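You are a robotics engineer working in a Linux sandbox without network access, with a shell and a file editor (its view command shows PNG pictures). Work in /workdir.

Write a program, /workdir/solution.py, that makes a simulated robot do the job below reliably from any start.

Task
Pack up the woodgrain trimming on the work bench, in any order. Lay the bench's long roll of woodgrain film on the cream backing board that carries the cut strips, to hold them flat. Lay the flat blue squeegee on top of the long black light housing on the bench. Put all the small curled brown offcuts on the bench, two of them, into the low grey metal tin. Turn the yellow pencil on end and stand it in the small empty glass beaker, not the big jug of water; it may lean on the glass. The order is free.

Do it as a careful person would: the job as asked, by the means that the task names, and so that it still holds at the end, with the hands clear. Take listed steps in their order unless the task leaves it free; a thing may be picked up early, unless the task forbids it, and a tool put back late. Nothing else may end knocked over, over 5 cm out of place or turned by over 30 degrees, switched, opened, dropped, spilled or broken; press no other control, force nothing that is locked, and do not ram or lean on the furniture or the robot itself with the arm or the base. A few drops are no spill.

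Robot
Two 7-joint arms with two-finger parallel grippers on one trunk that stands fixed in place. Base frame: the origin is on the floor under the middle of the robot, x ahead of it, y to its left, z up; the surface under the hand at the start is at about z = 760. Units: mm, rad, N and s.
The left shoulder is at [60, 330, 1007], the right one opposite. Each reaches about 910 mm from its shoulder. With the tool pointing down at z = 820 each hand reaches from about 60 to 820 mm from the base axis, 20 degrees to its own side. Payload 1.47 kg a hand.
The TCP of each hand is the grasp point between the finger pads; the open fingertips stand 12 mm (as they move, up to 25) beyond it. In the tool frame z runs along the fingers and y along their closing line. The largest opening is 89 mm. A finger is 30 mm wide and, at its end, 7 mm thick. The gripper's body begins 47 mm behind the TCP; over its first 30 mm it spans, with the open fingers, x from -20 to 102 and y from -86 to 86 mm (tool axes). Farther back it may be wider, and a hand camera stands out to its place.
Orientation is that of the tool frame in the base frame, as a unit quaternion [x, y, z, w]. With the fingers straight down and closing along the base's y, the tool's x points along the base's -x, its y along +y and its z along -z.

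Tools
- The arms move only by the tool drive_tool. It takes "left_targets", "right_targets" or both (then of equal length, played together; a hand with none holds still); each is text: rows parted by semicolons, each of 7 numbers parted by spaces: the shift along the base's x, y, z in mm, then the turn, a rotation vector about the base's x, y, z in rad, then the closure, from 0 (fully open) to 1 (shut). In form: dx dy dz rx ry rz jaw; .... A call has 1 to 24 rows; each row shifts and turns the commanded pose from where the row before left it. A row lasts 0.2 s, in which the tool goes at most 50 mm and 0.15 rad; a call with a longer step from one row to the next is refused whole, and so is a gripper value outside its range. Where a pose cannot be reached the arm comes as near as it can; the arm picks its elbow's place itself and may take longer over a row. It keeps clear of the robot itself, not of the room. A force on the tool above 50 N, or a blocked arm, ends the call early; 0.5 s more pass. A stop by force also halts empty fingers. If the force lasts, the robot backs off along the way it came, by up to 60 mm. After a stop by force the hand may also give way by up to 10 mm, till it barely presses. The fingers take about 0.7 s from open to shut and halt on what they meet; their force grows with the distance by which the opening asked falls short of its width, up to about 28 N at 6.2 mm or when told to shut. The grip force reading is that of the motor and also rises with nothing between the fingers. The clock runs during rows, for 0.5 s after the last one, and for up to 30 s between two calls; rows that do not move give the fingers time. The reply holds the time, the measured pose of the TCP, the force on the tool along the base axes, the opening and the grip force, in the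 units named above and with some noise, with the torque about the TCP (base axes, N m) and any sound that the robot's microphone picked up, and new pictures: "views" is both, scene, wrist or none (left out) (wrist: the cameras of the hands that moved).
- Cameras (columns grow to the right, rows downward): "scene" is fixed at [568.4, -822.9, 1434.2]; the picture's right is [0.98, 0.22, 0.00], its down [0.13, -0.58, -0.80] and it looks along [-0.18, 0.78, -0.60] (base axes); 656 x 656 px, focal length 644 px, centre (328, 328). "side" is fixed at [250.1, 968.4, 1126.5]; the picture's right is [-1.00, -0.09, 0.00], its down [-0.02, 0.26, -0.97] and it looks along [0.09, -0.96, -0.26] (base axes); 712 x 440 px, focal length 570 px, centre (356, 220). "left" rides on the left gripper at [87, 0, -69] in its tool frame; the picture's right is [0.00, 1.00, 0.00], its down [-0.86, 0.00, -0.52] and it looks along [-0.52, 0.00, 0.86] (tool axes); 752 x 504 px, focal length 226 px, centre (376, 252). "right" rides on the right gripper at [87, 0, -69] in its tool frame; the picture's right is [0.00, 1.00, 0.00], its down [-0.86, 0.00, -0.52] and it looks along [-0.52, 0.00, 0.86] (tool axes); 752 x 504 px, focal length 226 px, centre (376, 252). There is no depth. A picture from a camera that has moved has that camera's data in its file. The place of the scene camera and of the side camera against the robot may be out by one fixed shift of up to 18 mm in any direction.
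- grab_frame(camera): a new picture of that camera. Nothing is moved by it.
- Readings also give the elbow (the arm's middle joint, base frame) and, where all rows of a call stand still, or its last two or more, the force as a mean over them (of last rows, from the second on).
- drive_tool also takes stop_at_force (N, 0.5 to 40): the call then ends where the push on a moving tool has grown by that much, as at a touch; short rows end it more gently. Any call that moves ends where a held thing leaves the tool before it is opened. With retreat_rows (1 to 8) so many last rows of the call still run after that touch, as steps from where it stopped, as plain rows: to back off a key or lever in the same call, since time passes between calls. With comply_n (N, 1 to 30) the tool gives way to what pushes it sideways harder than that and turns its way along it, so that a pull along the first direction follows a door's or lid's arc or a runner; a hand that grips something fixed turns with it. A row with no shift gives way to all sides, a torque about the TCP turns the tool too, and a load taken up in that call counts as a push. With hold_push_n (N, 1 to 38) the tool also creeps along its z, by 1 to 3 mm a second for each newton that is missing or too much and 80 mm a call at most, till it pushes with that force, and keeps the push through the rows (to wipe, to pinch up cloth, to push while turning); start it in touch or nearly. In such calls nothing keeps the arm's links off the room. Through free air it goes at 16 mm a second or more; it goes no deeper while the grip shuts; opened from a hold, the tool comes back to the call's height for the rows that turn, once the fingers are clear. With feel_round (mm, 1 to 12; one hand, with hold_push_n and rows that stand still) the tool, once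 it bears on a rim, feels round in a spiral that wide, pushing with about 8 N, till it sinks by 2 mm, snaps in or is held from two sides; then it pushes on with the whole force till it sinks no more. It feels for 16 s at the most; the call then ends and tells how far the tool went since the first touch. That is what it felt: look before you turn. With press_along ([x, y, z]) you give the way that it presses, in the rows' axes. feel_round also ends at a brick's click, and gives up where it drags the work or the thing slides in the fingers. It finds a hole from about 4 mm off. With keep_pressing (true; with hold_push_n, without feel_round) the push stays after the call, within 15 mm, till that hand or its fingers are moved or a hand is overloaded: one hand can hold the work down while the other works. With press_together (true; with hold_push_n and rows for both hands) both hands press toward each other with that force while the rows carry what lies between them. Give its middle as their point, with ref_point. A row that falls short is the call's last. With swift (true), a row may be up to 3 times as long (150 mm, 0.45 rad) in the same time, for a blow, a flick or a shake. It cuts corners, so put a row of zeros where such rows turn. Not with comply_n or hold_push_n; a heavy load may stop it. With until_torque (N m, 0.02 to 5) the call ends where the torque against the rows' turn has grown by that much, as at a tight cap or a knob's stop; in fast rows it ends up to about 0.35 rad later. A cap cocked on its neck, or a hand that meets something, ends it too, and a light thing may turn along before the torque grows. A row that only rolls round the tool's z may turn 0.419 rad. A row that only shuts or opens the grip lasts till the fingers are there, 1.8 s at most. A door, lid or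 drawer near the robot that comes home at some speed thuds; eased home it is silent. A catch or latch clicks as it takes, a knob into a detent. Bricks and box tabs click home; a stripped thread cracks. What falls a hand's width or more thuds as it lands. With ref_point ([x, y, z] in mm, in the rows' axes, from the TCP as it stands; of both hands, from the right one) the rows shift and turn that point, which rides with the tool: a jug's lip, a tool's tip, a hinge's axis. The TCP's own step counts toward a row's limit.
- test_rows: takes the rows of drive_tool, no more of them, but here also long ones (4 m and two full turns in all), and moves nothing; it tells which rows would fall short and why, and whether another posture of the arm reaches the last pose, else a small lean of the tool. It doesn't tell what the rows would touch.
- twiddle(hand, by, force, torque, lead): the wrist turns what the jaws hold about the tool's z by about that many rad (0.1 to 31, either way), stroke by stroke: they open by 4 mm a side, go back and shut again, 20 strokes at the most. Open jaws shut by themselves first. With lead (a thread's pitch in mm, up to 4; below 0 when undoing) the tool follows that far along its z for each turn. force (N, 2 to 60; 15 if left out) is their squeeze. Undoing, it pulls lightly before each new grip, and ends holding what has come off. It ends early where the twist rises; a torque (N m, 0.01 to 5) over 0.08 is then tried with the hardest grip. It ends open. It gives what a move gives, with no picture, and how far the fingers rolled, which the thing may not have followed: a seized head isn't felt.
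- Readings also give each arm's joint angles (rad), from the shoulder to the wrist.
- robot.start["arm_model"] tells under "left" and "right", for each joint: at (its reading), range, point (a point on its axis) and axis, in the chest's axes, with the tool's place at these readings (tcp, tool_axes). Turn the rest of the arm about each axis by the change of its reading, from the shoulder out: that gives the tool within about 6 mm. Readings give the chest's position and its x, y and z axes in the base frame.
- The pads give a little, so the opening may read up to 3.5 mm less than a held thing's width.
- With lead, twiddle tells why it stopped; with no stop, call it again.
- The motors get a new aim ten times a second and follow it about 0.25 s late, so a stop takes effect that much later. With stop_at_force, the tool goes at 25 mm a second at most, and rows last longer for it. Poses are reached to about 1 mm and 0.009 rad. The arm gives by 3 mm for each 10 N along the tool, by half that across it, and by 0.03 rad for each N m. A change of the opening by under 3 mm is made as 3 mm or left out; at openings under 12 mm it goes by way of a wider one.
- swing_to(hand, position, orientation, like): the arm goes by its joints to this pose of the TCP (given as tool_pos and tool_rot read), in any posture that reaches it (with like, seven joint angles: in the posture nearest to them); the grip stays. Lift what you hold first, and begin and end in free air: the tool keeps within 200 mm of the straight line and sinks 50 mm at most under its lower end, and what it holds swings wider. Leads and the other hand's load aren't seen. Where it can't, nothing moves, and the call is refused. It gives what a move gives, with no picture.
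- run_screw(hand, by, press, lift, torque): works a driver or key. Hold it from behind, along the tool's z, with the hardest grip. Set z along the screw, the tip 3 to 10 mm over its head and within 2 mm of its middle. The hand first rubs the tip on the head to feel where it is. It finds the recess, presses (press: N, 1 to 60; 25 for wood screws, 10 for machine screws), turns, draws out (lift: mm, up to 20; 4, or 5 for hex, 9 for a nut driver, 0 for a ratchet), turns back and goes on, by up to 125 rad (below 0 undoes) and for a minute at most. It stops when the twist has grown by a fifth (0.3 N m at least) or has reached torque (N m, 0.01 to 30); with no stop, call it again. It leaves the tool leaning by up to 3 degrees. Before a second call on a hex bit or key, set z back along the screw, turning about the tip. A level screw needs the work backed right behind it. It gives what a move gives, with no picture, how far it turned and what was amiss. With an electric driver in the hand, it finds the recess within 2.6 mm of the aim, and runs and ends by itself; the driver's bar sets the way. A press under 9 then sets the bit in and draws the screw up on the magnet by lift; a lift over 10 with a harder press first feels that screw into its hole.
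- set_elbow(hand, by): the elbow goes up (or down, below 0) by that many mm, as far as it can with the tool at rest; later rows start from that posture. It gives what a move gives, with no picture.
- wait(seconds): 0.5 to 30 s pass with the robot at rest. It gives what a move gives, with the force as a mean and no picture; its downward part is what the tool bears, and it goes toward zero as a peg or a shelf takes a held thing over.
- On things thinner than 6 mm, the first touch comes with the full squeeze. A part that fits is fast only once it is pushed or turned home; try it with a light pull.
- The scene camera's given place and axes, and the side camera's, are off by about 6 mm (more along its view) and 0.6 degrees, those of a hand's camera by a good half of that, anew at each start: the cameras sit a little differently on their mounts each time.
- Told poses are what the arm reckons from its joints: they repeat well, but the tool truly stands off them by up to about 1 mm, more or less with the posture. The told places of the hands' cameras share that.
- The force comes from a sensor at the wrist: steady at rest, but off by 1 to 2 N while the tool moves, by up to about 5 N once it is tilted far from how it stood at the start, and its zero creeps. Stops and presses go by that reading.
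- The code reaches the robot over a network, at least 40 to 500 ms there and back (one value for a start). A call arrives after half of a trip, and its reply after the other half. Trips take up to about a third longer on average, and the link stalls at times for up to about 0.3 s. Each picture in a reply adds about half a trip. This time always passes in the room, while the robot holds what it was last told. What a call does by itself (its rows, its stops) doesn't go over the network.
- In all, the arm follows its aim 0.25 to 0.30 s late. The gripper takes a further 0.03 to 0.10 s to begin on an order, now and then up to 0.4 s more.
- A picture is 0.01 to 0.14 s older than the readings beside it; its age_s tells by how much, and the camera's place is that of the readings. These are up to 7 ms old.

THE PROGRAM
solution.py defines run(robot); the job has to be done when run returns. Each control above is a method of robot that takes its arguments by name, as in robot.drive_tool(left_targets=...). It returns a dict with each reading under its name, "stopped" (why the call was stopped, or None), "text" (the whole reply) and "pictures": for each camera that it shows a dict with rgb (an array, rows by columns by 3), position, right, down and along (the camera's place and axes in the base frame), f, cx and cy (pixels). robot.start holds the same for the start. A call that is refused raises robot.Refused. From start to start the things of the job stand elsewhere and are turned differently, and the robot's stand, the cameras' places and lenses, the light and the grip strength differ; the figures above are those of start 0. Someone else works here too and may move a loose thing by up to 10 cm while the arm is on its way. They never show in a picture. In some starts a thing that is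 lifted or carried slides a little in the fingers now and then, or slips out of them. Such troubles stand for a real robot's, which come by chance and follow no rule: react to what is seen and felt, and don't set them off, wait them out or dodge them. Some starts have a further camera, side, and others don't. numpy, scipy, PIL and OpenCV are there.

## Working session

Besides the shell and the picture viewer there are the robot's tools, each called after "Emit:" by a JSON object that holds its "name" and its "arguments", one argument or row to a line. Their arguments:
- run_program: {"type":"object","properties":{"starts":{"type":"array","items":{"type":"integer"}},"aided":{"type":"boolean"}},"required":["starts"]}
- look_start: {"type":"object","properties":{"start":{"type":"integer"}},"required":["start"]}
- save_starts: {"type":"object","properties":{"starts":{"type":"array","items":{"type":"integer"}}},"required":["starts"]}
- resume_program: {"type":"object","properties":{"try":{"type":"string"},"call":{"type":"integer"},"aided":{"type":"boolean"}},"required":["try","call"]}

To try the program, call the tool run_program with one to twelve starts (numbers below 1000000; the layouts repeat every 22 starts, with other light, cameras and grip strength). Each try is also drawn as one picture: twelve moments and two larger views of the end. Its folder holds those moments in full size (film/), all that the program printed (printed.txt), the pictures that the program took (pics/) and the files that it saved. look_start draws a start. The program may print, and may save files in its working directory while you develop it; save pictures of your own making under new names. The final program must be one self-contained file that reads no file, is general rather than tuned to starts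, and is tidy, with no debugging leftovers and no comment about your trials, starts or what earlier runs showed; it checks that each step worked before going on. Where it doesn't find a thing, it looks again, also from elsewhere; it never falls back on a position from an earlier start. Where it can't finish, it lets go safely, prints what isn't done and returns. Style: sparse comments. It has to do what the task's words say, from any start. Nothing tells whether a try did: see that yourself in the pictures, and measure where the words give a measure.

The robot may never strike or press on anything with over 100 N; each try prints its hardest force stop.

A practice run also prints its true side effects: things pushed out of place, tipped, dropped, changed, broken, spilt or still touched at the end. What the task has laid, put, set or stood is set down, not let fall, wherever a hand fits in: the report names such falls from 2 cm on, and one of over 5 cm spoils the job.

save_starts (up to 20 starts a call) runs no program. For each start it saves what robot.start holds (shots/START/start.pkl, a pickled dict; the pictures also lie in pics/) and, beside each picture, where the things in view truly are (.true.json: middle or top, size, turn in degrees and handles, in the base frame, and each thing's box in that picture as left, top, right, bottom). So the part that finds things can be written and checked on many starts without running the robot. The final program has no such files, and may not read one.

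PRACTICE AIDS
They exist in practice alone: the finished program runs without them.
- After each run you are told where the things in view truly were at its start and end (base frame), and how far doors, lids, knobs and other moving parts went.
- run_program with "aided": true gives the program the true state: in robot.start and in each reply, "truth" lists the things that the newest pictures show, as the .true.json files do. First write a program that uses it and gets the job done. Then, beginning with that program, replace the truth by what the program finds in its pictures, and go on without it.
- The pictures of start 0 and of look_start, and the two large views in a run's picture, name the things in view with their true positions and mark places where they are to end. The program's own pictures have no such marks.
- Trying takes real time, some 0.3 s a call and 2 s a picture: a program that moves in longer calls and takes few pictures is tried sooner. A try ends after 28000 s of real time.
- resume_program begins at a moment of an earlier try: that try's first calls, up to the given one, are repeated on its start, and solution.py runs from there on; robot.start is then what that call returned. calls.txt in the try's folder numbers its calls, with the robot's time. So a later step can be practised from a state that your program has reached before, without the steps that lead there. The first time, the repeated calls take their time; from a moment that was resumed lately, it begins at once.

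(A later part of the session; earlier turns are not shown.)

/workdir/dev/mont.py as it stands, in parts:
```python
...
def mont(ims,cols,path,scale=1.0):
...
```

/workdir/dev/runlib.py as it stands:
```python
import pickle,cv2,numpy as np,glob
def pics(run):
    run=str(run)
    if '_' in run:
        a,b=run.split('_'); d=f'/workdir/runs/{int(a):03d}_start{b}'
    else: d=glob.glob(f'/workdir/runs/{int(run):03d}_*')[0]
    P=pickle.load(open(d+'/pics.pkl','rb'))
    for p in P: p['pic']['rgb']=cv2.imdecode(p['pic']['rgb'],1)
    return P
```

Emit:
{"name": "run_program", "arguments": {
  "starts": [26,27,28,29,30,31,32,33,34,35,36,38]
}}

```text
start 26: the program ran to its end; ended at 344 s after 198 calls; force stops 0; side effects: none; picture: runs/014_start26/film.png
truly, at the start (base frame, mm): roll of teak film middle [464.0, 120.0, 794.0], turned -90.0 degrees; waxed backing board middle [600.0, 70.0, 762.0], turned -90.0 degrees; felt-edged squeegee middle [373.0, 331.0, 768.0], turned -67.0 degrees; bare light housing middle [812.0, 58.0, 785.0], turned 95.0 degrees; curled offcut middle [396.0, 204.0, 768.0], turned 86.0 degrees; scrap tin middle [290.0, -111.0, 785.0], turned -175.0 degrees; curled offcut middle [406.0, 21.0, 768.0], turned 168.0 degrees; pencil middle [279.0, 139.0, 764.0], turned -100.0 degrees; lab beaker middle [303.0, -272.0, 807.0], turned -41.0 degrees; short woodgrain strip middle [568.0, 207.0, 764.0], turned -90.0 degrees; short woodgrain strip middle [568.0, -67.0, 764.0], turned -90.0 degrees; narrow woodgrain strip middle [537.0, 70.0, 764.0], turned -90.0 degrees; long woodgrain strip middle [602.0, 70.0, 764.0], turned -90.0 degrees
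truly, at the end (base frame, mm): roll of teak film middle [601.0, 69.0, 800.0], turned -90.0 degrees; waxed backing board middle [600.0, 70.0, 762.0], turned -90.0 degrees; felt-edged squeegee middle [812.0, 59.0, 817.0], turned 5.0 degrees; bare light housing middle [812.0, 58.0, 785.0], turned 95.0 degrees; curled offcut middle [287.0, -113.0, 772.0], turned 83.0 degrees; scrap tin middle [290.0, -111.0, 785.0], turned -175.0 degrees; curled offcut middle [304.0, -91.0, 772.0], turned 61.0 degrees; pencil middle [301.0, -291.0, 839.0], turned -107.0 degrees; lab beaker middle [303.0, -272.0, 807.0], turned -41.0 degrees; short woodgrain strip middle [568.0, -67.0, 764.0], turned -90.0 degrees; teaspoon middle [600.0, -390.0, 767.0], turned -12.0 degrees; measuring jug middle [600.0, -525.0, 832.0], turned -90.0 degrees; narrow woodgrain strip middle [537.0, 70.0, 764.0], turned -90.0 degrees
Trying again: the roll is not held at its middle.
Done: the roll, the squeegee, both offcuts and the pencil are put away.

start 27: the program ran to its end; ended at 333 s after 174 calls; force stops 0; side effects: none; picture: runs/014_start27/film.png
truly, at the start (base frame, mm): roll of teak film middle [389.0, 150.0, 794.0], turned -91.0 degrees; waxed backing board middle [550.0, 20.0, 762.0], turned -90.0 degrees; felt-edged squeegee middle [239.0, 262.0, 768.0], turned 3.0 degrees; bare light housing middle [786.0, 4.0, 785.0], turned -100.0 degrees; curled offcut middle [291.0, 403.0, 768.0], turned 121.0 degrees; scrap tin middle [336.0, -219.0, 785.0], turned -107.0 degrees; curled offcut middle [453.0, -78.0, 768.0], turned -95.0 degrees; pencil middle [283.0, 45.0, 764.0], turned 59.0 degrees; lab beaker middle [261.0, -367.0, 807.0], turned 155.0 degrees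; short woodgrain strip middle [518.0, -117.0, 764.0], turned -90.0 degrees; narrow woodgrain strip middle [487.0, 20.0, 764.0], turned -90.0 degrees; short woodgrain strip middle [518.0, 157.0, 764.0], turned -90.0 degrees; long woodgrain strip middle [552.0, 20.0, 764.0], turned -90.0 degrees; wide woodgrain strip middle [598.0, 20.0, 764.0], turned -90.0 degrees
truly, at the end (base frame, mm): roll of teak film middle [557.0, 20.0, 799.0], turned -90.0 degrees; waxed backing board middle [550.0, 20.0, 762.0], turned -90.0 degrees; felt-edged squeegee middle [772.0, -73.0, 817.0], turned 25.0 degrees; bare light housing middle [786.0, 4.0, 785.0], turned -100.0 degrees; curled offcut middle [338.0, -237.0, 772.0], turned -86.0 degrees; scrap tin middle [336.0, -219.0, 785.0], turned -107.0 degrees; curled offcut middle [327.0, -218.0, 772.0], turned -98.0 degrees; pencil middle [252.0, -381.0, 837.0], turned 69.0 degrees; lab beaker middle [261.0, -367.0, 807.0], turned 155.0 degrees; yellow duster middle [575.0, 426.0, 761.0], its own corners [[469.0, 526.0, 761.0], [471.0, 332.0, 762.0], [668.0, 333.0, 764.0], [667.0, 527.0, 762.0]], 100% lying open; measuring jug middle [550.0, -575.0, 832.0], turned -90.0 degrees; short woodgrain strip middle [518.0, 157.0, 764.0], turned -90.0 degrees
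Done: the roll, the squeegee, both offcuts and the pencil are put away.

start 28: the program ran to its end; ended at 407 s after 211 calls; force stops 0; side effects: none; picture: runs/014_start28/film.png
truly, at the start (base frame, mm): roll of teak film middle [464.0, 170.0, 794.0], turned -90.0 degrees; waxed backing board middle [600.0, 120.0, 762.0], turned -90.0 degrees; felt-edged squeegee middle [320.0, 318.0, 768.0], turned 11.0 degrees; bare light housing middle [774.0, 120.0, 785.0], turned -90.0 degrees; curled offcut middle [407.0, 373.0, 768.0], turned -72.0 degrees; scrap tin middle [418.0, -127.0, 785.0], turned 128.0 degrees; curled offcut middle [322.0, 217.0, 768.0], turned -180.0 degrees; pencil middle [358.0, 163.0, 764.0], turned -96.0 degrees; lab beaker middle [400.0, -265.0, 807.0], turned 50.0 degrees; short woodgrain strip middle [568.0, 257.0, 764.0], turned -90.0 degrees; narrow woodgrain strip middle [537.0, 120.0, 764.0], turned -90.0 degrees; long woodgrain strip middle [602.0, 120.0, 764.0], turned -90.0 degrees; short woodgrain strip middle [568.0, -17.0, 764.0], turned -90.0 degrees; wide woodgrain strip middle [648.0, 120.0, 764.0], turned -90.0 degrees
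truly, at the end (base frame, mm): roll of teak film middle [598.0, 119.0, 800.0], turned -90.0 degrees; waxed backing board middle [600.0, 120.0, 762.0], turned -90.0 degrees; felt-edged squeegee middle [774.0, 81.0, 817.0], turned 32.0 degrees; bare light housing middle [774.0, 120.0, 785.0], turned -90.0 degrees; curled offcut middle [391.0, -131.0, 780.0], turned -93.0 degrees; scrap tin middle [418.0, -127.0, 785.0], turned 128.0 degrees; curled offcut middle [418.0, -128.0, 772.0], turned 179.0 degrees; pencil middle [468.0, -265.0, 839.0], turned -76.0 degrees; lab beaker middle [461.0, -250.0, 807.0], turned 49.0 degrees; narrow woodgrain strip middle [537.0, 120.0, 764.0], turned -90.0 degrees; long woodgrain strip middle [602.0, 120.0, 764.0], turned -90.0 degrees; short woodgrain strip middle [568.0, 257.0, 764.0], turned -90.0 degrees; wide woodgrain strip middle [648.0, 120.0, 764.0], turned -90.0 degrees; short woodgrain strip middle [568.0, -17.0, 764.0], turned -90.0 degrees; measuring jug middle [600.0, -475.0, 832.0], turned -90.0 degrees
truly, parts that move: conditioner pump slides from 0 (shut) to 13 (open) mm: -0 at the start, -0 to -0 on the way, -0 at the end; kitchen scale tare button slides from 0 (shut) to 2 (open) mm: -0 at the start, -0 to -0 on the way, -0 at the end
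Trying again: the offcut is not seen where it was let go.
Not done: the offcut is not seen set down at the tin.

start 29: the program ran to its end; ended at 269 s after 175 calls; force stops 0; side effects: none; picture: runs/014_start29/film.png
truly, at the start (base frame, mm): roll of teak film middle [414.0, 120.0, 794.0], turned -90.0 degrees; waxed backing board middle [550.0, 70.0, 762.0], turned -90.0 degrees; felt-edged squeegee middle [250.0, 351.0, 768.0], turned -110.0 degrees; bare light housing middle [842.0, 28.0, 785.0], turned 84.0 degrees; curled offcut middle [333.0, 419.0, 768.0], turned -130.0 degrees; scrap tin middle [255.0, -148.0, 785.0], turned 70.0 degrees; curled offcut middle [274.0, 188.0, 768.0], turned 111.0 degrees; pencil middle [273.0, 36.0, 764.0], turned 38.0 degrees; lab beaker middle [436.0, -299.0, 807.0], turned 120.0 degrees; short woodgrain strip middle [518.0, 207.0, 764.0], turned -90.0 degrees; short woodgrain strip middle [518.0, -67.0, 764.0], turned -90.0 degrees; yellow duster middle [575.0, 476.0, 761.0], its own corners [[469.0, 576.0, 761.0], [471.0, 382.0, 762.0], [668.0, 383.0, 764.0], [667.0, 577.0, 762.0]], 100% lying open; narrow woodgrain strip middle [487.0, 70.0, 764.0], turned -90.0 degrees; long woodgrain strip middle [552.0, 70.0, 764.0], turned -90.0 degrees; wide woodgrain strip middle [598.0, 70.0, 764.0], turned -90.0 degrees; sponge middle [730.0, 400.0, 776.0]
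truly, at the end (base frame, mm): roll of teak film middle [549.0, 70.0, 800.0], turned -90.0 degrees; waxed backing board middle [550.0, 70.0, 762.0], turned -90.0 degrees; felt-edged squeegee middle [842.0, 29.0, 817.0], turned -21.0 degrees; bare light housing middle [842.0, 28.0, 785.0], turned 84.0 degrees; curled offcut middle [257.0, -145.0, 772.0], turned -128.0 degrees; scrap tin middle [255.0, -148.0, 785.0], turned 70.0 degrees; curled offcut middle [246.0, -155.0, 782.0], turned 146.0 degrees; pencil middle [435.0, -314.0, 837.0], turned 91.0 degrees; lab beaker middle [436.0, -299.0, 807.0], turned 120.0 degrees; short woodgrain strip middle [518.0, 207.0, 764.0], turned -90.0 degrees; yellow duster middle [575.0, 476.0, 761.0], its own corners [[469.0, 576.0, 761.0], [471.0, 382.0, 762.0], [668.0, 383.0, 764.0], [667.0, 577.0, 762.0]], 100% lying open; measuring jug middle [550.0, -525.0, 832.0], turned -90.0 degrees; kitchen scale tare button middle [504.0, -825.0, 779.0], slid to -0.0 (shut 0.0, open 2.0); narrow woodgrain strip middle [487.0, 70.0, 764.0], turned -90.0 degrees; kitchen scale middle [590.0, -770.0, 769.0], turned -90.0 degrees
truly, parts that move: kitchen scale tare button slides from 0 (shut) to 2 (open) mm: -0 at the start, -0 to -0 on the way, -0 at the end
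Trying again: the offcut has been moved.
Done: the roll, the squeegee, both offcuts and the pencil are put away.

start 30: the program ran to its end; ended at 254 s after 162 calls; force stops 0; side effects: none; picture: runs/014_start30/film.png
truly, at the start (base frame, mm): roll of teak film middle [464.0, 120.0, 794.0], turned -90.0 degrees; waxed backing board middle [600.0, 70.0, 762.0], turned -90.0 degrees; felt-edged squeegee middle [386.0, 499.0, 768.0], turned 88.0 degrees; bare light housing middle [835.0, 56.0, 785.0], turned 88.0 degrees; curled offcut middle [295.0, 76.0, 768.0], turned 60.0 degrees; scrap tin middle [426.0, -258.0, 785.0], turned -91.0 degrees; curled offcut middle [315.0, 147.0, 768.0], turned -92.0 degrees; pencil middle [401.0, -12.0, 764.0], turned 81.0 degrees; lab beaker middle [323.0, -195.0, 807.0], turned 18.0 degrees; short woodgrain strip middle [568.0, 207.0, 764.0], turned -90.0 degrees; short woodgrain strip middle [568.0, -67.0, 764.0], turned -90.0 degrees; narrow woodgrain strip middle [537.0, 70.0, 764.0], turned -90.0 degrees
truly, at the end (base frame, mm): roll of teak film middle [598.0, 71.0, 800.0], turned -90.0 degrees; waxed backing board middle [600.0, 70.0, 762.0], turned -90.0 degrees; felt-edged squeegee middle [834.0, 55.0, 817.0], turned -2.0 degrees; bare light housing middle [835.0, 56.0, 785.0], turned 88.0 degrees; curled offcut middle [430.0, -259.0, 772.0], turned 70.0 degrees; scrap tin middle [426.0, -258.0, 785.0], turned -91.0 degrees; curled offcut middle [421.0, -237.0, 772.0], turned 93.0 degrees; pencil middle [318.0, -209.0, 838.0], turned 68.0 degrees; lab beaker middle [323.0, -195.0, 807.0], turned 18.0 degrees; short woodgrain strip middle [568.0, 207.0, 764.0], turned -90.0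 degrees; yellow duster middle [625.0, 476.0, 761.0], its own corners [[519.0, 576.0, 761.0], [521.0, 382.0, 762.0], [718.0, 383.0, 764.0], [717.0, 577.0, 762.0]], 100% lying open; measuring jug middle [600.0, -525.0, 832.0], turned -90.0 degrees; narrow woodgrain strip middle [537.0, 70.0, 764.0], turned -90.0 degrees
Done: the roll, the squeegee, both offcuts and the pencil are put away.

start 31: the program ran to its end; ended at 434 s after 243 calls; force stops 0; side effects: none; picture: runs/014_start31/film.png
truly, at the start (base frame, mm): roll of teak film middle [414.0, 120.0, 794.0], turned -90.0 degrees; waxed backing board middle [550.0, 70.0, 762.0], turned -90.0 degrees; felt-edged squeegee middle [318.0, 311.0, 768.0], turned -80.0 degrees; bare light housing middle [776.0, 25.0, 785.0], turned 71.0 degrees; curled offcut middle [364.0, 441.0, 768.0], turned 54.0 degrees; scrap tin middle [277.0, -241.0, 785.0], turned 21.0 degrees; curled offcut middle [360.0, 199.0, 768.0], turned -151.0 degrees; pencil middle [266.0, -1.0, 764.0], turned 45.0 degrees; lab beaker middle [298.0, -366.0, 807.0], turned 130.0 degrees; short woodgrain strip middle [518.0, -67.0, 764.0], turned -90.0 degrees; narrow woodgrain strip middle [487.0, 70.0, 764.0], turned -90.0 degrees; short woodgrain strip middle [518.0, 207.0, 764.0], turned -90.0 degrees; long woodgrain strip middle [552.0, 70.0, 764.0], turned -90.0 degrees; wide woodgrain strip middle [598.0, 70.0, 764.0], turned -90.0 degrees
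truly, at the end (base frame, mm): roll of teak film middle [557.0, 70.0, 799.0], turned -90.0 degrees; waxed backing board middle [550.0, 70.0, 762.0], turned -90.0 degrees; felt-edged squeegee middle [774.0, 28.0, 817.0], turned -19.0 degrees; bare light housing middle [776.0, 25.0, 785.0], turned 71.0 degrees; curled offcut middle [262.0, -245.0, 782.0], turned -76.0 degrees; scrap tin middle [277.0, -241.0, 785.0], turned 21.0 degrees; curled offcut middle [276.0, -239.0, 772.0], turned -130.0 degrees; pencil middle [290.0, -381.0, 838.0], turned 76.0 degrees; lab beaker middle [298.0, -366.0, 807.0], turned 130.0 degrees; narrow woodgrain strip middle [487.0, 70.0, 764.0], turned -90.0 degrees; short woodgrain strip middle [518.0, 207.0, 764.0], turned -90.0 degrees; long woodgrain strip middle [552.0, 70.0, 764.0], turned -90.0 degrees; wide woodgrain strip middle [598.0, 70.0, 764.0], turned -90.0 degrees; short woodgrain strip middle [518.0, -67.0, 764.0], turned -90.0 degrees; measuring jug middle [550.0, -525.0, 832.0], turned -90.0 degrees; kitchen scale tare button middle [504.0, -825.0, 779.0], slid to -0.0 (shut 0.0, open 2.0)
truly, parts that move: middle bench drawer slides from 0 (shut) to 320 (open) mm: 0 at the start, 0 to 0 on the way, 0 at the end; left bench drawer slides from 0 (shut) to 320 (open) mm: 0 at the start, 0 to 0 on the way, 0 at the end; right bench drawer slides from 0 (shut) to 320 (open) mm: 0 at the start, 0 to 0 on the way, 0 at the end; conditioner pump slides from 0 (shut) to 13 (open) mm: -0 at the start, -0 to -0 on the way, -0 at the end; kitchen scale tare button slides from 0 (shut) to 2 (open) mm: -0 at the start, -0 to -0 on the way, -0 at the end; glass cleaner trigger turns from 0 (shut) to 20 (open) degrees: -0 at the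 start, -0 to -0 on the way, -0 at the end
Trying again: the offcut slipped out of the fingers.
Trying again: the offcut is not seen where it was let go.
Not done: the offcut is not seen set down at the tin.

start 32: the program ran to its end; ended at 340 s after 206 calls; force stops 0; side effects: none; picture: runs/014_start32/film.png
truly, at the start (base frame, mm): roll of teak film middle [414.0, 170.0, 794.0], turned -90.0 degrees; waxed backing board middle [550.0, 120.0, 762.0], turned -90.0 degrees; felt-edged squeegee middle [257.0, 371.0, 768.0], turned 31.0 degrees; bare light housing middle [759.0, 110.0, 785.0], turned -96.0 degrees; curled offcut middle [329.0, 93.0, 768.0], turned -42.0 degrees; scrap tin middle [391.0, -245.0, 785.0], turned 145.0 degrees; curled offcut middle [333.0, 240.0, 768.0], turned -19.0 degrees; pencil middle [247.0, 3.0, 764.0], turned 94.0 degrees; lab beaker middle [248.0, -232.0, 807.0], turned 179.0 degrees; short woodgrain strip middle [518.0, 257.0, 764.0], turned -90.0 degrees; narrow woodgrain strip middle [487.0, 120.0, 764.0], turned -90.0 degrees; long woodgrain strip middle [552.0, 120.0, 764.0], turned -90.0 degrees; short woodgrain strip middle [518.0, -17.0, 764.0], turned -90.0 degrees; wide woodgrain strip middle [598.0, 120.0, 764.0], turned -90.0 degrees
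truly, at the end (base frame, mm): roll of teak film middle [551.0, 120.0, 800.0], turned -89.0 degrees; waxed backing board middle [550.0, 120.0, 762.0], turned -90.0 degrees; felt-edged squeegee middle [760.0, 112.0, 817.0], turned 175.0 degrees; bare light housing middle [759.0, 110.0, 785.0], turned -96.0 degrees; curled offcut middle [391.0, -245.0, 772.0], turned -46.0 degrees; scrap tin middle [391.0, -245.0, 785.0], turned 145.0 degrees; curled offcut middle [409.0, -257.0, 772.0], turned -32.0 degrees; pencil middle [237.0, -246.0, 837.0], turned 59.0 degrees; lab beaker middle [248.0, -232.0, 807.0], turned 179.0 degrees; short woodgrain strip middle [518.0, 257.0, 764.0], turned -90.0 degrees; yellow duster middle [575.0, 526.0, 761.0], its own corners [[469.0, 626.0, 761.0], [471.0, 432.0, 762.0], [668.0, 433.0, 764.0], [667.0, 627.0, 762.0]], 100% lying open; narrow woodgrain strip middle [487.0, 120.0, 764.0], turned -90.0 degrees; measuring jug middle [550.0, -475.0, 832.0], turned -90.0 degrees; long woodgrain strip middle [552.0, 120.0, 764.0], turned -90.0 degrees; kitchen scale middle [590.0, -720.0, 769.0], turned -90.0 degrees; wide woodgrain strip middle [598.0, 120.0, 764.0], turned -90.0 degrees
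Trying again: the roll slipped out of the fingers.
Done: the roll, the squeegee, both offcuts and the pencil are put away.

start 33: the program ran to its end; ended at 294 s after 172 calls; force stops 0; side effects: none; picture: runs/014_start33/film.png
truly, at the start (base frame, mm): roll of teak film middle [414.0, 120.0, 794.0], turned -90.0 degrees; waxed backing board middle [550.0, 70.0, 762.0], turned -90.0 degrees; felt-edged squeegee middle [277.0, 528.0, 768.0], turned -92.0 degrees; bare light housing middle [724.0, 70.0, 785.0], turned -90.0 degrees; curled offcut middle [261.0, 206.0, 768.0], turned 84.0 degrees; scrap tin middle [433.0, -294.0, 785.0], turned -98.0 degrees; curled offcut middle [267.0, 113.0, 768.0], turned 60.0 degrees; pencil middle [335.0, -2.0, 764.0], turned -69.0 degrees; lab beaker middle [246.0, -208.0, 807.0], turned -91.0 degrees; short woodgrain strip middle [518.0, -67.0, 764.0], turned -90.0 degrees; narrow woodgrain strip middle [487.0, 70.0, 764.0], turned -90.0 degrees; short woodgrain strip middle [518.0, 207.0, 764.0], turned -90.0 degrees; long woodgrain strip middle [552.0, 70.0, 764.0], turned -90.0 degrees; wide woodgrain strip middle [598.0, 70.0, 764.0], turned -90.0 degrees
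truly, at the end (base frame, mm): roll of teak film middle [559.0, 70.0, 799.0], turned -91.0 degrees; waxed backing board middle [550.0, 70.0, 762.0], turned -90.0 degrees; felt-edged squeegee middle [724.0, 109.0, 817.0], turned -90.0 degrees; bare light housing middle [724.0, 70.0, 785.0], turned -90.0 degrees; curled offcut middle [434.0, -274.0, 772.0], turned -92.0 degrees; scrap tin middle [433.0, -294.0, 785.0], turned -98.0 degrees; curled offcut middle [437.0, -299.0, 772.0], turned 63.0 degrees; pencil middle [240.0, -226.0, 839.0], turned -118.0 degrees; lab beaker middle [246.0, -208.0, 807.0], turned -91.0 degrees; short woodgrain strip middle [518.0, 207.0, 764.0], turned -90.0 degrees; yellow duster middle [575.0, 476.0, 761.0], its own corners [[469.0, 576.0, 761.0], [471.0, 382.0, 762.0], [668.0, 383.0, 764.0], [667.0, 577.0, 762.0]], 100% lying open; measuring jug middle [550.0, -525.0, 832.0], turned -90.0 degrees; kitchen scale tare button middle [504.0, -825.0, 779.0], slid to -0.0 (shut 0.0, open 2.0); left bench drawer middle [387.0, 297.0, 628.0], slid to 0.0 (shut 0.0, open 320.0); narrow woodgrain strip middle [487.0, 70.0, 764.0], turned -90.0 degrees; kitchen scale middle [590.0, -770.0, 769.0], turned -90.0 degrees
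truly, parts that move: middle bench drawer slides from 0 (shut) to 320 (open) mm: 0 at the start, 0 to 0 on the way, 0 at the end; left bench drawer slides from 0 (shut) to 320 (open) mm: 0 at the start, 0 to 0 on the way, 0 at the end; kitchen scale tare button slides from 0 (shut) to 2 (open) mm: -0 at the start, -0 to -0 on the way, -0 at the end
Trying again: the offcut has been moved.
Done: the roll, the squeegee, both offcuts and the pencil are put away.

start 34: the program ran to its end; ended at 281 s after 190 calls; force stops 0; side effects: none; picture: runs/014_start34/film.png
truly, at the start (base frame, mm): roll of teak film middle [409.0, 233.0, 794.0], turned 94.0 degrees; waxed backing board middle [550.0, 70.0, 762.0], turned -90.0 degrees; felt-edged squeegee middle [293.0, 402.0, 768.0], turned -171.0 degrees; bare light housing middle [790.0, 57.0, 785.0], turned -102.0 degrees; curled offcut middle [244.0, 315.0, 768.0], turned 50.0 degrees; scrap tin middle [238.0, -107.0, 785.0], turned -14.0 degrees; curled offcut middle [335.0, -40.0, 768.0], turned 167.0 degrees; pencil middle [316.0, 115.0, 764.0], turned -80.0 degrees; lab beaker middle [274.0, -214.0, 807.0], turned -90.0 degrees; short woodgrain strip middle [518.0, -67.0, 764.0], turned -90.0 degrees; narrow woodgrain strip middle [487.0, 70.0, 764.0], turned -90.0 degrees; long woodgrain strip middle [552.0, 70.0, 764.0], turned -90.0 degrees; short woodgrain strip middle [518.0, 207.0, 764.0], turned -90.0 degrees; wide woodgrain strip middle [598.0, 70.0, 764.0], turned -90.0 degrees
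truly, at the end (base frame, mm): roll of teak film middle [554.0, 68.0, 800.0], turned 90.0 degrees; waxed backing board middle [550.0, 70.0, 762.0], turned -90.0 degrees; felt-edged squeegee middle [789.0, 57.0, 817.0], turned -11.0 degrees; bare light housing middle [790.0, 57.0, 785.0], turned -102.0 degrees; curled offcut middle [238.0, -106.0, 772.0], turned 81.0 degrees; scrap tin middle [238.0, -107.0, 785.0], turned -14.0 degrees; curled offcut middle [241.0, -89.0, 781.0], turned 170.0 degrees; pencil middle [262.0, -229.0, 839.0], turned -119.0 degrees; lab beaker middle [274.0, -214.0, 807.0], turned -90.0 degrees; short woodgrain strip middle [518.0, 207.0, 764.0], turned -90.0 degrees; yellow duster middle [575.0, 476.0, 761.0], its own corners [[469.0, 576.0, 761.0], [471.0, 382.0, 762.0], [668.0, 383.0, 764.0], [667.0, 577.0, 762.0]], 100% lying open; measuring jug middle [550.0, -525.0, 832.0], turned -90.0 degrees; kitchen scale tare button middle [504.0, -825.0, 779.0], slid to -0.0 (shut 0.0, open 2.0); narrow woodgrain strip middle [487.0, 70.0, 764.0], turned -90.0 degrees; kitchen scale middle [590.0, -770.0, 769.0], turned -90.0 degrees
truly, parts that move: kitchen scale tare button slides from 0 (shut) to 2 (open) mm: -0 at the start, -0 to -0 on the way, -0 at the end
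Trying again: the squeegee has been moved.
Trying again: the squeegee has been moved.
Done: the roll, the squeegee, both offcuts and the pencil are put away.

start 35: the program ran to its end; ended at 263 s after 162 calls; force stops 0; side effects: none; picture: runs/014_start35/film.png
truly, at the start (base frame, mm): roll of teak film middle [414.0, 170.0, 794.0], turned -90.0 degrees; waxed backing board middle [550.0, 120.0, 762.0], turned -90.0 degrees; felt-edged squeegee middle [372.0, 572.0, 768.0], turned 115.0 degrees; bare light housing middle [724.0, 120.0, 785.0], turned -90.0 degrees; curled offcut middle [314.0, 99.0, 768.0], turned 26.0 degrees; scrap tin middle [400.0, -140.0, 785.0], turned -90.0 degrees; curled offcut middle [372.0, 417.0, 768.0], turned 86.0 degrees; pencil middle [251.0, 115.0, 764.0], turned 70.0 degrees; lab beaker middle [279.0, -224.0, 807.0], turned -136.0 degrees; short woodgrain strip middle [518.0, -17.0, 764.0], turned -90.0 degrees; narrow woodgrain strip middle [487.0, 120.0, 764.0], turned -90.0 degrees; short woodgrain strip middle [518.0, 257.0, 764.0], turned -90.0 degrees; long woodgrain strip middle [552.0, 120.0, 764.0], turned -90.0 degrees; wide woodgrain strip middle [598.0, 120.0, 764.0], turned -90.0 degrees
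truly, at the end (base frame, mm): roll of teak film middle [547.0, 121.0, 800.0], turned -90.0 degrees; waxed backing board middle [550.0, 120.0, 762.0], turned -90.0 degrees; felt-edged squeegee middle [724.0, 119.0, 817.0], turned 90.0 degrees; bare light housing middle [724.0, 120.0, 785.0], turned -90.0 degrees; curled offcut middle [381.0, -154.0, 772.0], turned -149.0 degrees; scrap tin middle [400.0, -140.0, 785.0], turned -90.0 degrees; curled offcut middle [405.0, -139.0, 772.0], turned 66.0 degrees; pencil middle [269.0, -239.0, 838.0], turned 60.0 degrees; lab beaker middle [279.0, -224.0, 807.0], turned -136.0 degrees; short woodgrain strip middle [518.0, 257.0, 764.0], turned -90.0 degrees; kitchen scale tare button middle [504.0, -775.0, 779.0], slid to -0.0 (shut 0.0, open 2.0); yellow duster middle [575.0, 526.0, 761.0], its own corners [[469.0, 626.0, 761.0], [471.0, 432.0, 762.0], [668.0, 433.0, 764.0], [667.0, 627.0, 762.0]], 100% lying open; narrow woodgrain strip middle [487.0, 120.0, 764.0], turned -90.0 degrees; measuring jug middle [550.0, -475.0, 832.0], turned -90.0 degrees; long woodgrain strip middle [552.0, 120.0, 764.0], turned -90.0 degrees; kitchen scale middle [590.0, -720.0, 769.0], turned -90.0 degrees
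truly, parts that move: kitchen scale tare button slides from 0 (shut) to 2 (open) mm: -0 at the start, -0 to -0 on the way, -0 at the end
Done: the roll, the squeegee, both offcuts and the pencil are put away.

start 36: the program ran to its end; ended at 283 s after 162 calls; force stops 0; side effects: none; picture: runs/014_start36/film.png
truly, at the start (base frame, mm): roll of teak film middle [414.0, 120.0, 794.0], turned -90.0 degrees; waxed backing board middle [550.0, 70.0, 762.0], turned -90.0 degrees; felt-edged squeegee middle [349.0, 507.0, 768.0], turned 20.0 degrees; bare light housing middle [766.0, 49.0, 785.0], turned 109.0 degrees; curled offcut middle [341.0, 300.0, 768.0], turned 34.0 degrees; scrap tin middle [419.0, -216.0, 785.0], turned 176.0 degrees; curled offcut middle [254.0, 186.0, 768.0], turned -9.0 degrees; pencil middle [319.0, 99.0, 764.0], turned -111.0 degrees; lab beaker middle [278.0, -294.0, 807.0], turned -131.0 degrees; short woodgrain strip middle [518.0, -67.0, 764.0], turned -90.0 degrees; short woodgrain strip middle [518.0, 207.0, 764.0], turned -90.0 degrees; narrow woodgrain strip middle [487.0, 70.0, 764.0], turned -90.0 degrees; long woodgrain strip middle [552.0, 70.0, 764.0], turned -90.0 degrees; wide woodgrain strip middle [598.0, 70.0, 764.0], turned -90.0 degrees; yellow duster middle [575.0, 476.0, 761.0], its own corners [[469.0, 576.0, 761.0], [471.0, 382.0, 762.0], [668.0, 383.0, 764.0], [667.0, 577.0, 762.0]], 100% lying open
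truly, at the end (base frame, mm): roll of teak film middle [549.0, 68.0, 800.0], turned -90.0 degrees; waxed backing board middle [550.0, 70.0, 762.0], turned -90.0 degrees; felt-edged squeegee middle [753.0, 88.0, 817.0], turned 17.0 degrees; bare light housing middle [766.0, 49.0, 785.0], turned 109.0 degrees; curled offcut middle [421.0, -219.0, 772.0], turned 35.0 degrees; scrap tin middle [419.0, -216.0, 785.0], turned 176.0 degrees; curled offcut middle [427.0, -203.0, 782.0], turned -47.0 degrees; pencil middle [275.0, -313.0, 839.0], turned -106.0 degrees; lab beaker middle [278.0, -294.0, 807.0], turned -131.0 degrees; short woodgrain strip middle [518.0, 207.0, 764.0], turned -90.0 degrees; yellow duster middle [575.0, 476.0, 761.0], its own corners [[469.0, 576.0, 761.0], [471.0, 382.0, 762.0], [668.0, 383.0, 764.0], [667.0, 577.0, 762.0]], 100% lying open; measuring jug middle [550.0, -525.0, 832.0], turned -90.0 degrees; kitchen scale tare button middle [504.0, -825.0, 779.0], slid to -0.0 (shut 0.0, open 2.0); narrow woodgrain strip middle [487.0, 70.0, 764.0], turned -90.0 degrees; kitchen scale middle [590.0, -770.0, 769.0], turned -90.0 degrees
truly, parts that move: glass cleaner trigger turns from 0 (shut) to 20 (open) degrees: -0 at the start, -0 to -0 on the way, -0 at the end; kitchen scale tare button slides from 0 (shut) to 2 (open) mm: -0 at the start, -0 to -0 on the way, -0 at the end
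Done: the roll, the squeegee, both offcuts and the pencil are put away.

start 38: the program ran to its end; ended at 390 s after 215 calls; force stops 0; side effects: none; picture: runs/014_start38/film.png
truly, at the start (base frame, mm): roll of teak film middle [399.0, 227.0, 794.0], turned 90.0 degrees; waxed backing board middle [550.0, 70.0, 762.0], turned -90.0 degrees; felt-edged squeegee middle [297.0, 359.0, 768.0], turned -159.0 degrees; bare light housing middle [724.0, 70.0, 785.0], turned -90.0 degrees; curled offcut middle [261.0, 453.0, 768.0], turned 19.0 degrees; scrap tin middle [397.0, -84.0, 785.0], turned 71.0 degrees; curled offcut middle [279.0, 270.0, 768.0], turned -49.0 degrees; pencil middle [347.0, 163.0, 764.0], turned -87.0 degrees; lab beaker middle [278.0, -382.0, 807.0], turned -29.0 degrees; short woodgrain strip middle [518.0, -67.0, 764.0], turned -90.0 degrees; short woodgrain strip middle [518.0, 207.0, 764.0], turned -90.0 degrees; narrow woodgrain strip middle [487.0, 70.0, 764.0], turned -90.0 degrees; long woodgrain strip middle [552.0, 70.0, 764.0], turned -90.0 degrees; yellow duster middle [575.0, 476.0, 761.0], its own corners [[469.0, 576.0, 761.0], [471.0, 382.0, 762.0], [668.0, 383.0, 764.0], [667.0, 577.0, 762.0]], 100% lying open; wide woodgrain strip middle [598.0, 70.0, 764.0], turned -90.0 degrees; sponge middle [730.0, 400.0, 776.0]
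truly, at the end (base frame, mm): roll of teak film middle [550.0, 85.0, 800.0], turned 90.0 degrees; waxed backing board middle [550.0, 70.0, 762.0], turned -90.0 degrees; felt-edged squeegee middle [724.0, 69.0, 817.0], turned -150.0 degrees; bare light housing middle [724.0, 70.0, 785.0], turned -90.0 degrees; curled offcut middle [402.0, -75.0, 772.0], turned -24.0 degrees; scrap tin middle [397.0, -85.0, 785.0], turned 71.0 degrees; curled offcut middle [416.0, -96.0, 772.0], turned 142.0 degrees; pencil middle [276.0, -400.0, 839.0], turned -105.0 degrees; lab beaker middle [278.0, -382.0, 807.0], turned -29.0 degrees; short woodgrain strip middle [518.0, -67.0, 764.0], turned -90.0 degrees; teaspoon middle [550.0, -390.0, 767.0], turned -12.0 degrees; measuring jug middle [550.0, -525.0, 832.0], turned -90.0 degrees; narrow woodgrain strip middle [487.0, 70.0, 764.0], turned -90.0 degrees
truly, parts that move: kitchen scale tare button slides from 0 (shut) to 2 (open) mm: -0 at the start, -0 to -0 on the way, -0 at the end
Done: the roll, the squeegee, both offcuts and the pencil are put away.
```

```bash
cd /workdir/runs; for s in 26 27 28 29 30 31 32 33 34 35 36 38; do echo "$s: $(grep -E '^# DBG (brown|torque|height|stood)' 014_start$s/trace.txt | sed 's/# DBG //; s/height //; s/\[\([^]]*\)\] \[[^]]*\]/\1/' | tr '\n' ';')"; done; echo; grep "^#" 014_start28/trace.txt | cut -c1-260
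```

```text
26: squeegee -0.3;torque -0.02 -0.03  0.01;roll 2.0;offcut 0.2;brown 0.77;offcut 17.5;brown 1.79;pencil 0.3;stood 0.8;torque  0.   -0.25 -0.  ;
27: squeegee -0.5;torque -0.05 -0.02  0.  ;roll 1.0;offcut 7.9;brown 0.8;offcut 16.3;brown 1.7;pencil -0.9;stood 0.77;
28: squeegee -1.4;torque -0.02  0.    0.02;roll 0.9;offcut 1.2;brown 0.85;offcut 17.2;brown 1.01;brown 0.92;pencil 2.4;stood 0.85;brown 0.9;
29: squeegee 3.4;torque -0.04  0.02  0.  ;roll 0.1;offcut 0.1;brown 0.86;offcut 16.6;brown 1.4;pencil -0.4;stood 0.85;
30: squeegee -1.0;torque -0.04  0.01  0.  ;roll 0.4;offcut 1.0;brown 0.74;offcut 17.4;brown 1.84;pencil -1.4;stood 0.83;
31: squeegee -0.1;torque -0.03  0.   -0.  ;roll 1.1;offcut 0.7;brown 0.8;offcut 16.4;brown 1.16;brown 1.12;pencil -1.2;stood 0.83;brown 1.12;
32: squeegee 2.3;torque -0.01  0.    0.01;roll -0.4;offcut 1.2;brown 0.8;offcut 18.1;brown 1.6;pencil 1.6;stood 0.83;
33: squeegee -2.0;torque 0.02 0.04 0.  ;roll 0.3;offcut 0.9;brown 0.88;offcut 17.9;brown 1.9;pencil 3.3;stood 0.84;
34: squeegee -0.6;torque  0.02  0.02 -0.  ;roll -0.8;offcut 0.6;brown 0.77;offcut 17.0;brown 1.66;pencil 4.4;stood 0.87;
35: squeegee -1.2;torque -0.02  0.04  0.01;roll 0.2;offcut 0.8;brown 0.73;offcut 17.4;brown 2.67;pencil -1.0;stood 0.74;
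36: squeegee -0.4;torque 0.09 0.05 0.  ;roll 0.4;offcut -0.0;brown 0.81;offcut 16.0;brown 1.55;pencil 5.4;stood 0.86;
38: squeegee -0.3;torque -0.09  0.   -0.  ;roll 2.3;offcut 8.1;brown 0.89;offcut 16.3;brown 1.98;pencil 2.6;stood 0.88;torque 0.04 0.12 0.01;roll 0.4;

# DBG read bo(600,120,270 q67) ho(774,120,90 q95) ti(418,-127,0 q94) be(401,-264,0 q58) sq(320,323,12 q86) ro(459,170,270 q55) pe(358,160,85 q82) of(323,217,90 q76) of(408,374,19 q72)
# DBG sight squeegee (320,322,12 q92) shift 1.0
# DBG sight squeegee (319,322,12 q91) shift 1.0
# DBG sight squeegee (319,322,12 q91) shift 0.0
# DBG sight housing (776,120,91 q45) shift 2.5
# DBG height squeegee -1.4
# DBG sight squeegee (773,86,32 q92) shift 6.3
# DBG sight roll (459,170,270 q55) shift 0.0
# DBG sight roll (459,170,270 q55) shift 0.0
# DBG sight roll (459,170,270 q76) shift 0.7
# DBG torque [-0.02  0.    0.02] [-0.3  0.  -3.9]
# DBG height roll 0.9
# DBG sight roll (599,120,270 q41) shift 1.3
# DBG sight offcut (323,217,90 q78) shift 0.0
# DBG sight offcut (323,217,90 q78) shift 0.0
# DBG sight offcut (323,217,90 q77) shift 0.0
# DBG sight tin (418,-127,0 q95) shift 0.0
# DBG height offcut 1.2
# DBG sight tin (418,-126,0 q88) shift 1.0
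# DBG brown 0.85
# DBG sight offcut (407,374,19 q78) shift 1.0
# DBG sight offcut (407,374,19 q76) shift 0.0
# DBG sight offcut (407,374,19 q72) shift 0.0
# DBG sight tin (418,-127,0 q86) shift 0.0
# DBG height offcut 17.2
# DBG sight tin (419,-126,0 q80) shift 1.4
# DBG brown 1.01
# Trying again: the offcut is not seen where it was let go.
# DBG read bo(600,120,270 q61) ho(775,120,90 q82) ti(418,-127,0 q74) be(461,-248,0 q61) pe(358,159,85 q83) SQ(771,85,32 q91) RO(599,120,270 q31)
# DBG sight tin (418,-127,0 q85) shift 0.0
# DBG brown 0.92
# DBG read bo(600,120,270 q66) ho(775,120,90 q86) ti(418,-127,0 q72) be(462,-248,0 q64) pe(358,159,85 q84) SQ(771,85,32 q90) RO(599,120,270 q23)
# DBG sight pencil (358,155,85 q83) shift 4.7
# DBG sight pencil (358,159,84 q75) shift 5.4
# DBG sight pencil (358,160,84 q79) shift 1.0
# DBG height pencil 2.4
# DBG sight beaker (463,-248,0 q64) shift 1.0
# DBG stood 0.85
# DBG read bo(600,119,270 q61) ho(775,120,90 q82) ti(418,-127,0 q73) be(462,-248,0 q59) SQ(771,85,31 q91) RO(599,120,270 q31) ST(463,-250,284 q83)
# DBG sight tin (418,-127,0 q85) shift 0.0
# DBG brown 0.9
# DBG read bo(600,120,270 q66) ho(775,121,90 q86) ti(418,-127,0 q71) be(462,-248,0 q60) SQ(771,84,31 q91) RO(599,119,270 q23) ST(464,-251,284 q85)
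# Not done: the offcut is not seen set down at the tin.
```

```bash
cd /workdir/runs; grep -n -B12 -A22 "not held at its middle" 014_start26/trace.txt | cut -c1-170 | sed 's/ q\[.*//' ; grep "^# DBG read" 014_start26/trace.txt
```

```text
203-167 287.2 grab_frame left pic41
204-# DBG sight roll (603,148,270 q46) shift 0.0
205-168 290.8 drive_tool left [602.8, 148.4, 851.4] h-90 t0 o84.0 F[0.1, 0.9, -0.2] T[-0.11, 0.0, 0.01]
206-169 290.8 grab_frame left pic42
207-# DBG sight roll (601,148,270 q40) shift 2.0
208-170 294.1 drive_tool left [601.0, 147.6, 842.8] h-90 t-0 o84.0 F[0.1, -0.2, 0.5] T[0.01, -0.02, -0.01]
209-171 295.3 wait 
210-172 299.2 drive_tool left [601.2, 147.9, 795.9] h-90 t-0 o84.0 F[0.0, 0.1, 0.2] T[-0.02, -0.01, 0.01]
211-173 300.8 drive_tool left [601.1, 147.7, 796.4] h-90 t-0 o43.5 F[-0.1, -0.2, 1.3] T[0.01, -0.05, -0.13]
212-174 302.7 drive_tool left [601.1, 148.4, 840.9] h-90 t-0 o43.2 F[0.0, 0.7, -3.5] T[0.2, -0.01, 0.01]
213-175 303.8 wait 
214-# DBG torque [ 0.   -0.25 -0.  ] [-0.2  0.6 -3.4]
215:# Trying again: the roll is not held at its middle.
216-176 304.7 drive_tool left [601.2, 147.6, 841.3] h-90 t-0 o43.2 F[-0.1, 0.2, -3.6] T[0.26, -0.02, 0.01]
217-177 308.4 drive_tool left [601.1, 146.8, 796.6] h-90 t-0 o43.2 F[-0.4, 0.6, -2.6] T[0.0, -0.08, 0.01]
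218-178 309.9 drive_tool left [600.7, 147.0, 796.7] h-90 t-0 o46.7 F[-0.5, 0.2, 0.3] T[-0.04, -0.09, 0.0]
219-179 310.8 drive_tool left [600.6, 147.0, 796.6] h-90 t-0 o50.8 F[-0.6, 0.3, 0.4] T[-0.04, -0.1, 0.0]
220-180 312.2 drive_tool left [600.6, 147.0, 796.6] h-90 t-0 o54.8 F[-0.4, 0.3, 0.5] T[-0.03, -0.08, 0.0]
221-181 313.6 drive_tool left [600.6, 147.0, 796.6] h-90 t-0 o88.0 F[-0.5, 0.2, 0.4] T[-0.03, -0.08, 0.0]
222-182 314.8 wait 
223-183 317.3 drive_tool left [601.3, 146.9, 926.4] h-90 t-0 o88.0 F[0.0, 0.4, 0.2] T[-0.05, -0.02, 0.0]
224-184 318.6 drive_tool left [600.4, 147.7, 1019.8] h-90 t-0 o87.5 F[0.0, 0.6, 0.0] T[-0.08, -0.03, 0.02]
225-185 319.4 drive_tool left [600.5, 147.4, 1019.7] h-90 t-0 o88.0 F[-0.2, 0.4, 0.1] T[-0.06, -0.04, 0.01]
226-186 322.0 swing_to left [330.2, 290.7, 1040.0] h-170 t0 o88.0 F[-0.2, 0.2, 0.2] T[-0.01, -0.06, 0.01]
227-187 322.0 grab_frame left pic43
228-188 325.4 swing_to left [600.3, 109.8, 1040.5] h-90 t0 o88.0 F[-0.1, 0.5, 0.2] T[-0.06, -0.03, 0.01]
229-189 325.4 grab_frame left pic44
230-190 328.6 swing_to left [350.0, 370.3, 1040.1] h-0 t0 o88.0 F[-0.2, 0.2, 0.3] T[-0.03, -0.05, 0.01]
231-191 328.6 grab_frame left pic45
232-192 331.9 swing_to left [300.3, 649.5, 1079.5] h0 t0 o88.0 F[-0.1, 0.5, 0.0] T[-0.05, -0.02, 0.0]
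233-193 334.4 swing_to right [330.1, -149.6, 1040.0] h170 t-0 o88.8 F[0.0, -0.1, 0.2] T[0.02, 0.0, -0.01]
234-194 334.4 grab_frame right pic46
235-195 338.9 swing_to right [600.0, 30.1, 1039.3] h90 t0 o88.8 F[0.0, 0.1, 0.0] T[0.0, 0.02, -0.01]
236-196 338.9 grab_frame right pic47
237-197 343.8 swing_to right [350.6, -229.6, 1039.9] h0 t-0 o88.8 F[-0.3, 0.1, 0.1] T[-0.01, -0.03, -0.01]
# DBG read bo(600,71,270 q66) ho(812,59,95 q91) ti(290,-110,0 q86) be(305,-271,0 q57) sq(377,334,112 q89) ro(460,120,270 q53) pe(279,134,81 q82) of(397,204,-4 q81) of(407,21,78 q74)
# DBG read bo(600,71,270 q63) ho(811,59,96 q81) ti(290,-110,0 q65) be(305,-272,0 q51) ro(603,148,270 q30) SQ(810,64,4 q91) ST(306,-280,250 q77)
# DBG read bo(600,71,270 q63) ho(811,59,96 q81) ti(290,-110,0 q65) be(305,-272,0 q50) SQ(809,64,4 q91) RO(603,70,270 q33) ST(306,-280,250 q79)
```

```bash
cd /workdir/dev; cat lab.py | head -40; cat show.py; for s in 28 31 35; do grep -B3 "DBG brown" ../runs/014_start$s/trace.txt | grep grab_frame | tr '\n' ';'; echo; done; grep "^# DBG read" ../runs/014_start38/trace.txt;  grep -E "^# (Try|DBG sight sq)" ../runs/014_start34/trace.txt
```

```text
import sys,glob,pickle,time,os
sys.path.insert(0,'/workdir/dev')
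from runlib import *; from mont import *
def build(*names):
    ns={'__name__':'sol'}
    import types
    m=types.ModuleType('sol'); sys.modules['sol']=m
    exec(compile(''.join(open('/workdir/dev/src/'+n).read() for n in names),'sol','exec'),m.__dict__)
    return m
NAMES={'roll of teak film':'roll','waxed backing board':'board','felt-edged squeegee':'squeegee','bare light housing':'housing','curled offcut':'offcut','scrap tin':'tin','pencil':'pencil','lab beaker':'beaker'}
def to_thing(S,t):
    k=NAMES[t['name']]; x,y,_=t['centre']; yaw=t['yaw']
    if k=='offcut': yaw+=90
    if k=='roll':
        x+=5*np.sin(np.radians(yaw)); y-=5*np.cos(np.radians(yaw))
    return S.Thing(k,x,y,yaw,760. if t['foot_top_z'][0]<763 else t['foot_top_z'][0])
RUNS=['8_2','8_17']+[f'9_{i}' for i in (0,1,4,6,7,9,10,11,12,14)]+[f'10_{i}' for i in (14,3,15,16,18,20,21)]
from scipy.spatial.transform import Rotation
def mk(S,p,mounts):
    R=Rotation.from_quat(p['rot']).as_matrix()
    return S.View(p['pic'],mounts[p['cam']],[q@R.T+p['pos'] for q in S.hand_parts(p['opening'])])
def known(S,p): return {k:to_thing(S,t) for k,t in p['known'].items()}
def draw(S,v,things,im=None,col=(0,255,0)):
    im=v.picture['rgb'].copy() if im is None else im
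    for t in things:
        for s,pts in S.parts_of(t,v.place)[1:]:
            cv2.polylines(im,[cv2.convexHull(np.round(16*v.project(pts)).astype(np.int32))],True,col,1,cv2.LINE_AA,4)
    return im
def err(S,f,t):
    d=t.local(f.foot); return f'{d[0]:.0f},{d[1]:.0f},{S.wrap(f.yaw-t.yaw,180) if f.kind not in S.ROUND else 0:.0f}'
import sys
from runlib import *; from mont import *
P=pics(sys.argv[1]); ims=[]
idx=[int(a) for a in sys.argv[2].split(',')]
for i in idx:
    im=P[i]['pic']['rgb'].copy(); cv2.putText(im,str(i),(5,25),0,0.9,(0,255,0),2); ims.append(im)
mont(ims,int(sys.argv[3]) if len(sys.argv)>3 else 2,'m0.jpg',float(sys.argv[4]) if len(sys.argv)>4 else 1.0)
95 175.7 grab_frame right pic23;123 216.8 grab_frame left pic28;141 263.4 grab_frame right pic35;198 384.2 grab_frame right pic53;
128 222.6 grab_frame left pic32;156 261.8 grab_frame left pic37;175 304.7 grab_frame right pic44;230 414.5 grab_frame right pic62;
92 159.2 grab_frame left pic23;119 193.7 grab_frame left pic28;
# DBG read bo(549,70,270 q76) ho(724,70,90 q94) ti(397,-84,0 q92) be(280,-384,0 q54) sq(298,356,21 q84) ro(404,98,89 q69) pe(347,158,93 q82) of(260,453,109 q79) of(279,269,45 q76)
# DBG read bo(550,69,270 q64) ho(724,70,90 q81) ti(397,-85,0 q59) be(280,-384,0 q41) ro(548,185,90 q36) SQ(724,64,31 q95) ST(279,-386,255 q82)
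# DBG read bo(550,70,270 q62) ho(724,70,90 q82) ti(398,-85,0 q59) be(280,-384,0 q42) SQ(724,64,31 q95) RO(549,85,90 q30) ST(279,-387,255 q82)
# DBG sight squeegee (294,397,9 q92) shift 1.0
# DBG sight squeegee (292,395,9 q92) shift 2.8
# DBG sight squeegee (296,437,14 q88) shift 46.3
# Trying again: the squeegee has been moved.
# DBG sight squeegee (305,488,12 q91) shift 54.4
# Trying again: the squeegee has been moved.
# DBG sight squeegee (306,489,12 q93) shift 1.0
# DBG sight squeegee (304,486,12 q93) shift 3.6
# DBG sight squeegee (303,486,12 q92) shift 1.0
# DBG sight squeegee (793,61,-12 q93) shift 5.0
```

```bash
cd /workdir/dev; grep -E "^# (DBG read|DBG sight roll|DBG torque)" ../runs/014_start38/trace.txt | cut -c1-200;  grep -E "^# (DBG read|DBG sight roll|DBG torque)" ../runs/014_start34/trace.txt | cut -c1-200; cat runlib.py | head -20; python - <<'EOF'
from lab import *
ims=[]
for r,i in (('14_28',28),('14_31',37),('14_35',28),('14_28',35),('14_31',44),('14_29',None)):
    if i is None: continue
    P=pics(r); im=P[i]['pic']['rgb']
    ims.append(cv2.resize(im[40:260,266:486],None,fx=1.5,fy=1.5,interpolation=cv2.INTER_CUBIC))
mont(ims,5,'m0.jpg',1.0)
EOF
```

```text
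# DBG read bo(549,70,270 q76) ho(724,70,90 q94) ti(397,-84,0 q92) be(280,-384,0 q54) sq(298,356,21 q84) ro(404,98,89 q69) pe(347,158,93 q82) of(260,453,109 q79) of(279,269,45 q76)
# DBG sight roll (404,98,89 q89) shift 0.0
# DBG sight roll (404,98,89 q92) shift 0.0
# DBG sight roll (404,98,89 q94) shift 0.0
# DBG torque [-0.09  0.   -0.  ] [-0.5  0.3 -2. ]
# DBG sight roll (553,70,91 q63) shift 4.9
# DBG read bo(550,69,270 q64) ho(724,70,90 q81) ti(397,-85,0 q59) be(280,-384,0 q41) ro(548,185,90 q36) SQ(724,64,31 q95) ST(279,-386,255 q82)
# DBG sight roll (552,185,90 q53) shift 4.0
# DBG sight roll (553,185,90 q60) shift 1.0
# DBG sight roll (553,185,89 q69) shift 0.8
# DBG torque [0.04 0.12 0.01] [-0.4 -0.1 -3.3]
# DBG sight roll (554,69,90 q67) shift 4.1
# DBG read bo(550,70,270 q62) ho(724,70,90 q82) ti(398,-85,0 q59) be(280,-384,0 q42) SQ(724,64,31 q95) RO(549,85,90 q30) ST(279,-387,255 q82)
# DBG read bo(551,68,270 q77) ho(792,56,78 q93) ti(239,-107,0 q76) be(274,-216,0 q49) sq(295,397,9 q84) ro(416,232,94 q66) pe(318,108,100 q69) of(245,314,142 q71) of(336,-42,75 q68)
# DBG sight roll (416,232,94 q90) shift 0.6
# DBG sight roll (416,232,94 q88) shift 0.0
# DBG sight roll (416,232,94 q87) shift 0.0
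# DBG torque [ 0.02  0.02 -0.  ] [ 0.   0.2 -3.7]
# DBG sight roll (556,68,90 q63) shift 5.2
# DBG read bo(551,68,270 q66) ho(791,55,78 q80) ti(238,-107,0 q52) be(274,-216,0 q48) SQ(788,61,-12 q92) RO(568,64,90 q26) ST(269,-218,239 q82)
import pickle,cv2,numpy as np,glob
def pics(run):
    run=str(run)
    if '_' in run:
        a,b=run.split('_'); d=f'/workdir/runs/{int(a):03d}_start{b}'
    else: d=glob.glob(f'/workdir/runs/{int(run):03d}_*')[0]
    P=pickle.load(open(d+'/pics.pkl','rb'))
    for p in P: p['pic']['rgb']=cv2.imdecode(p['pic']['rgb'],1)
    return P
```

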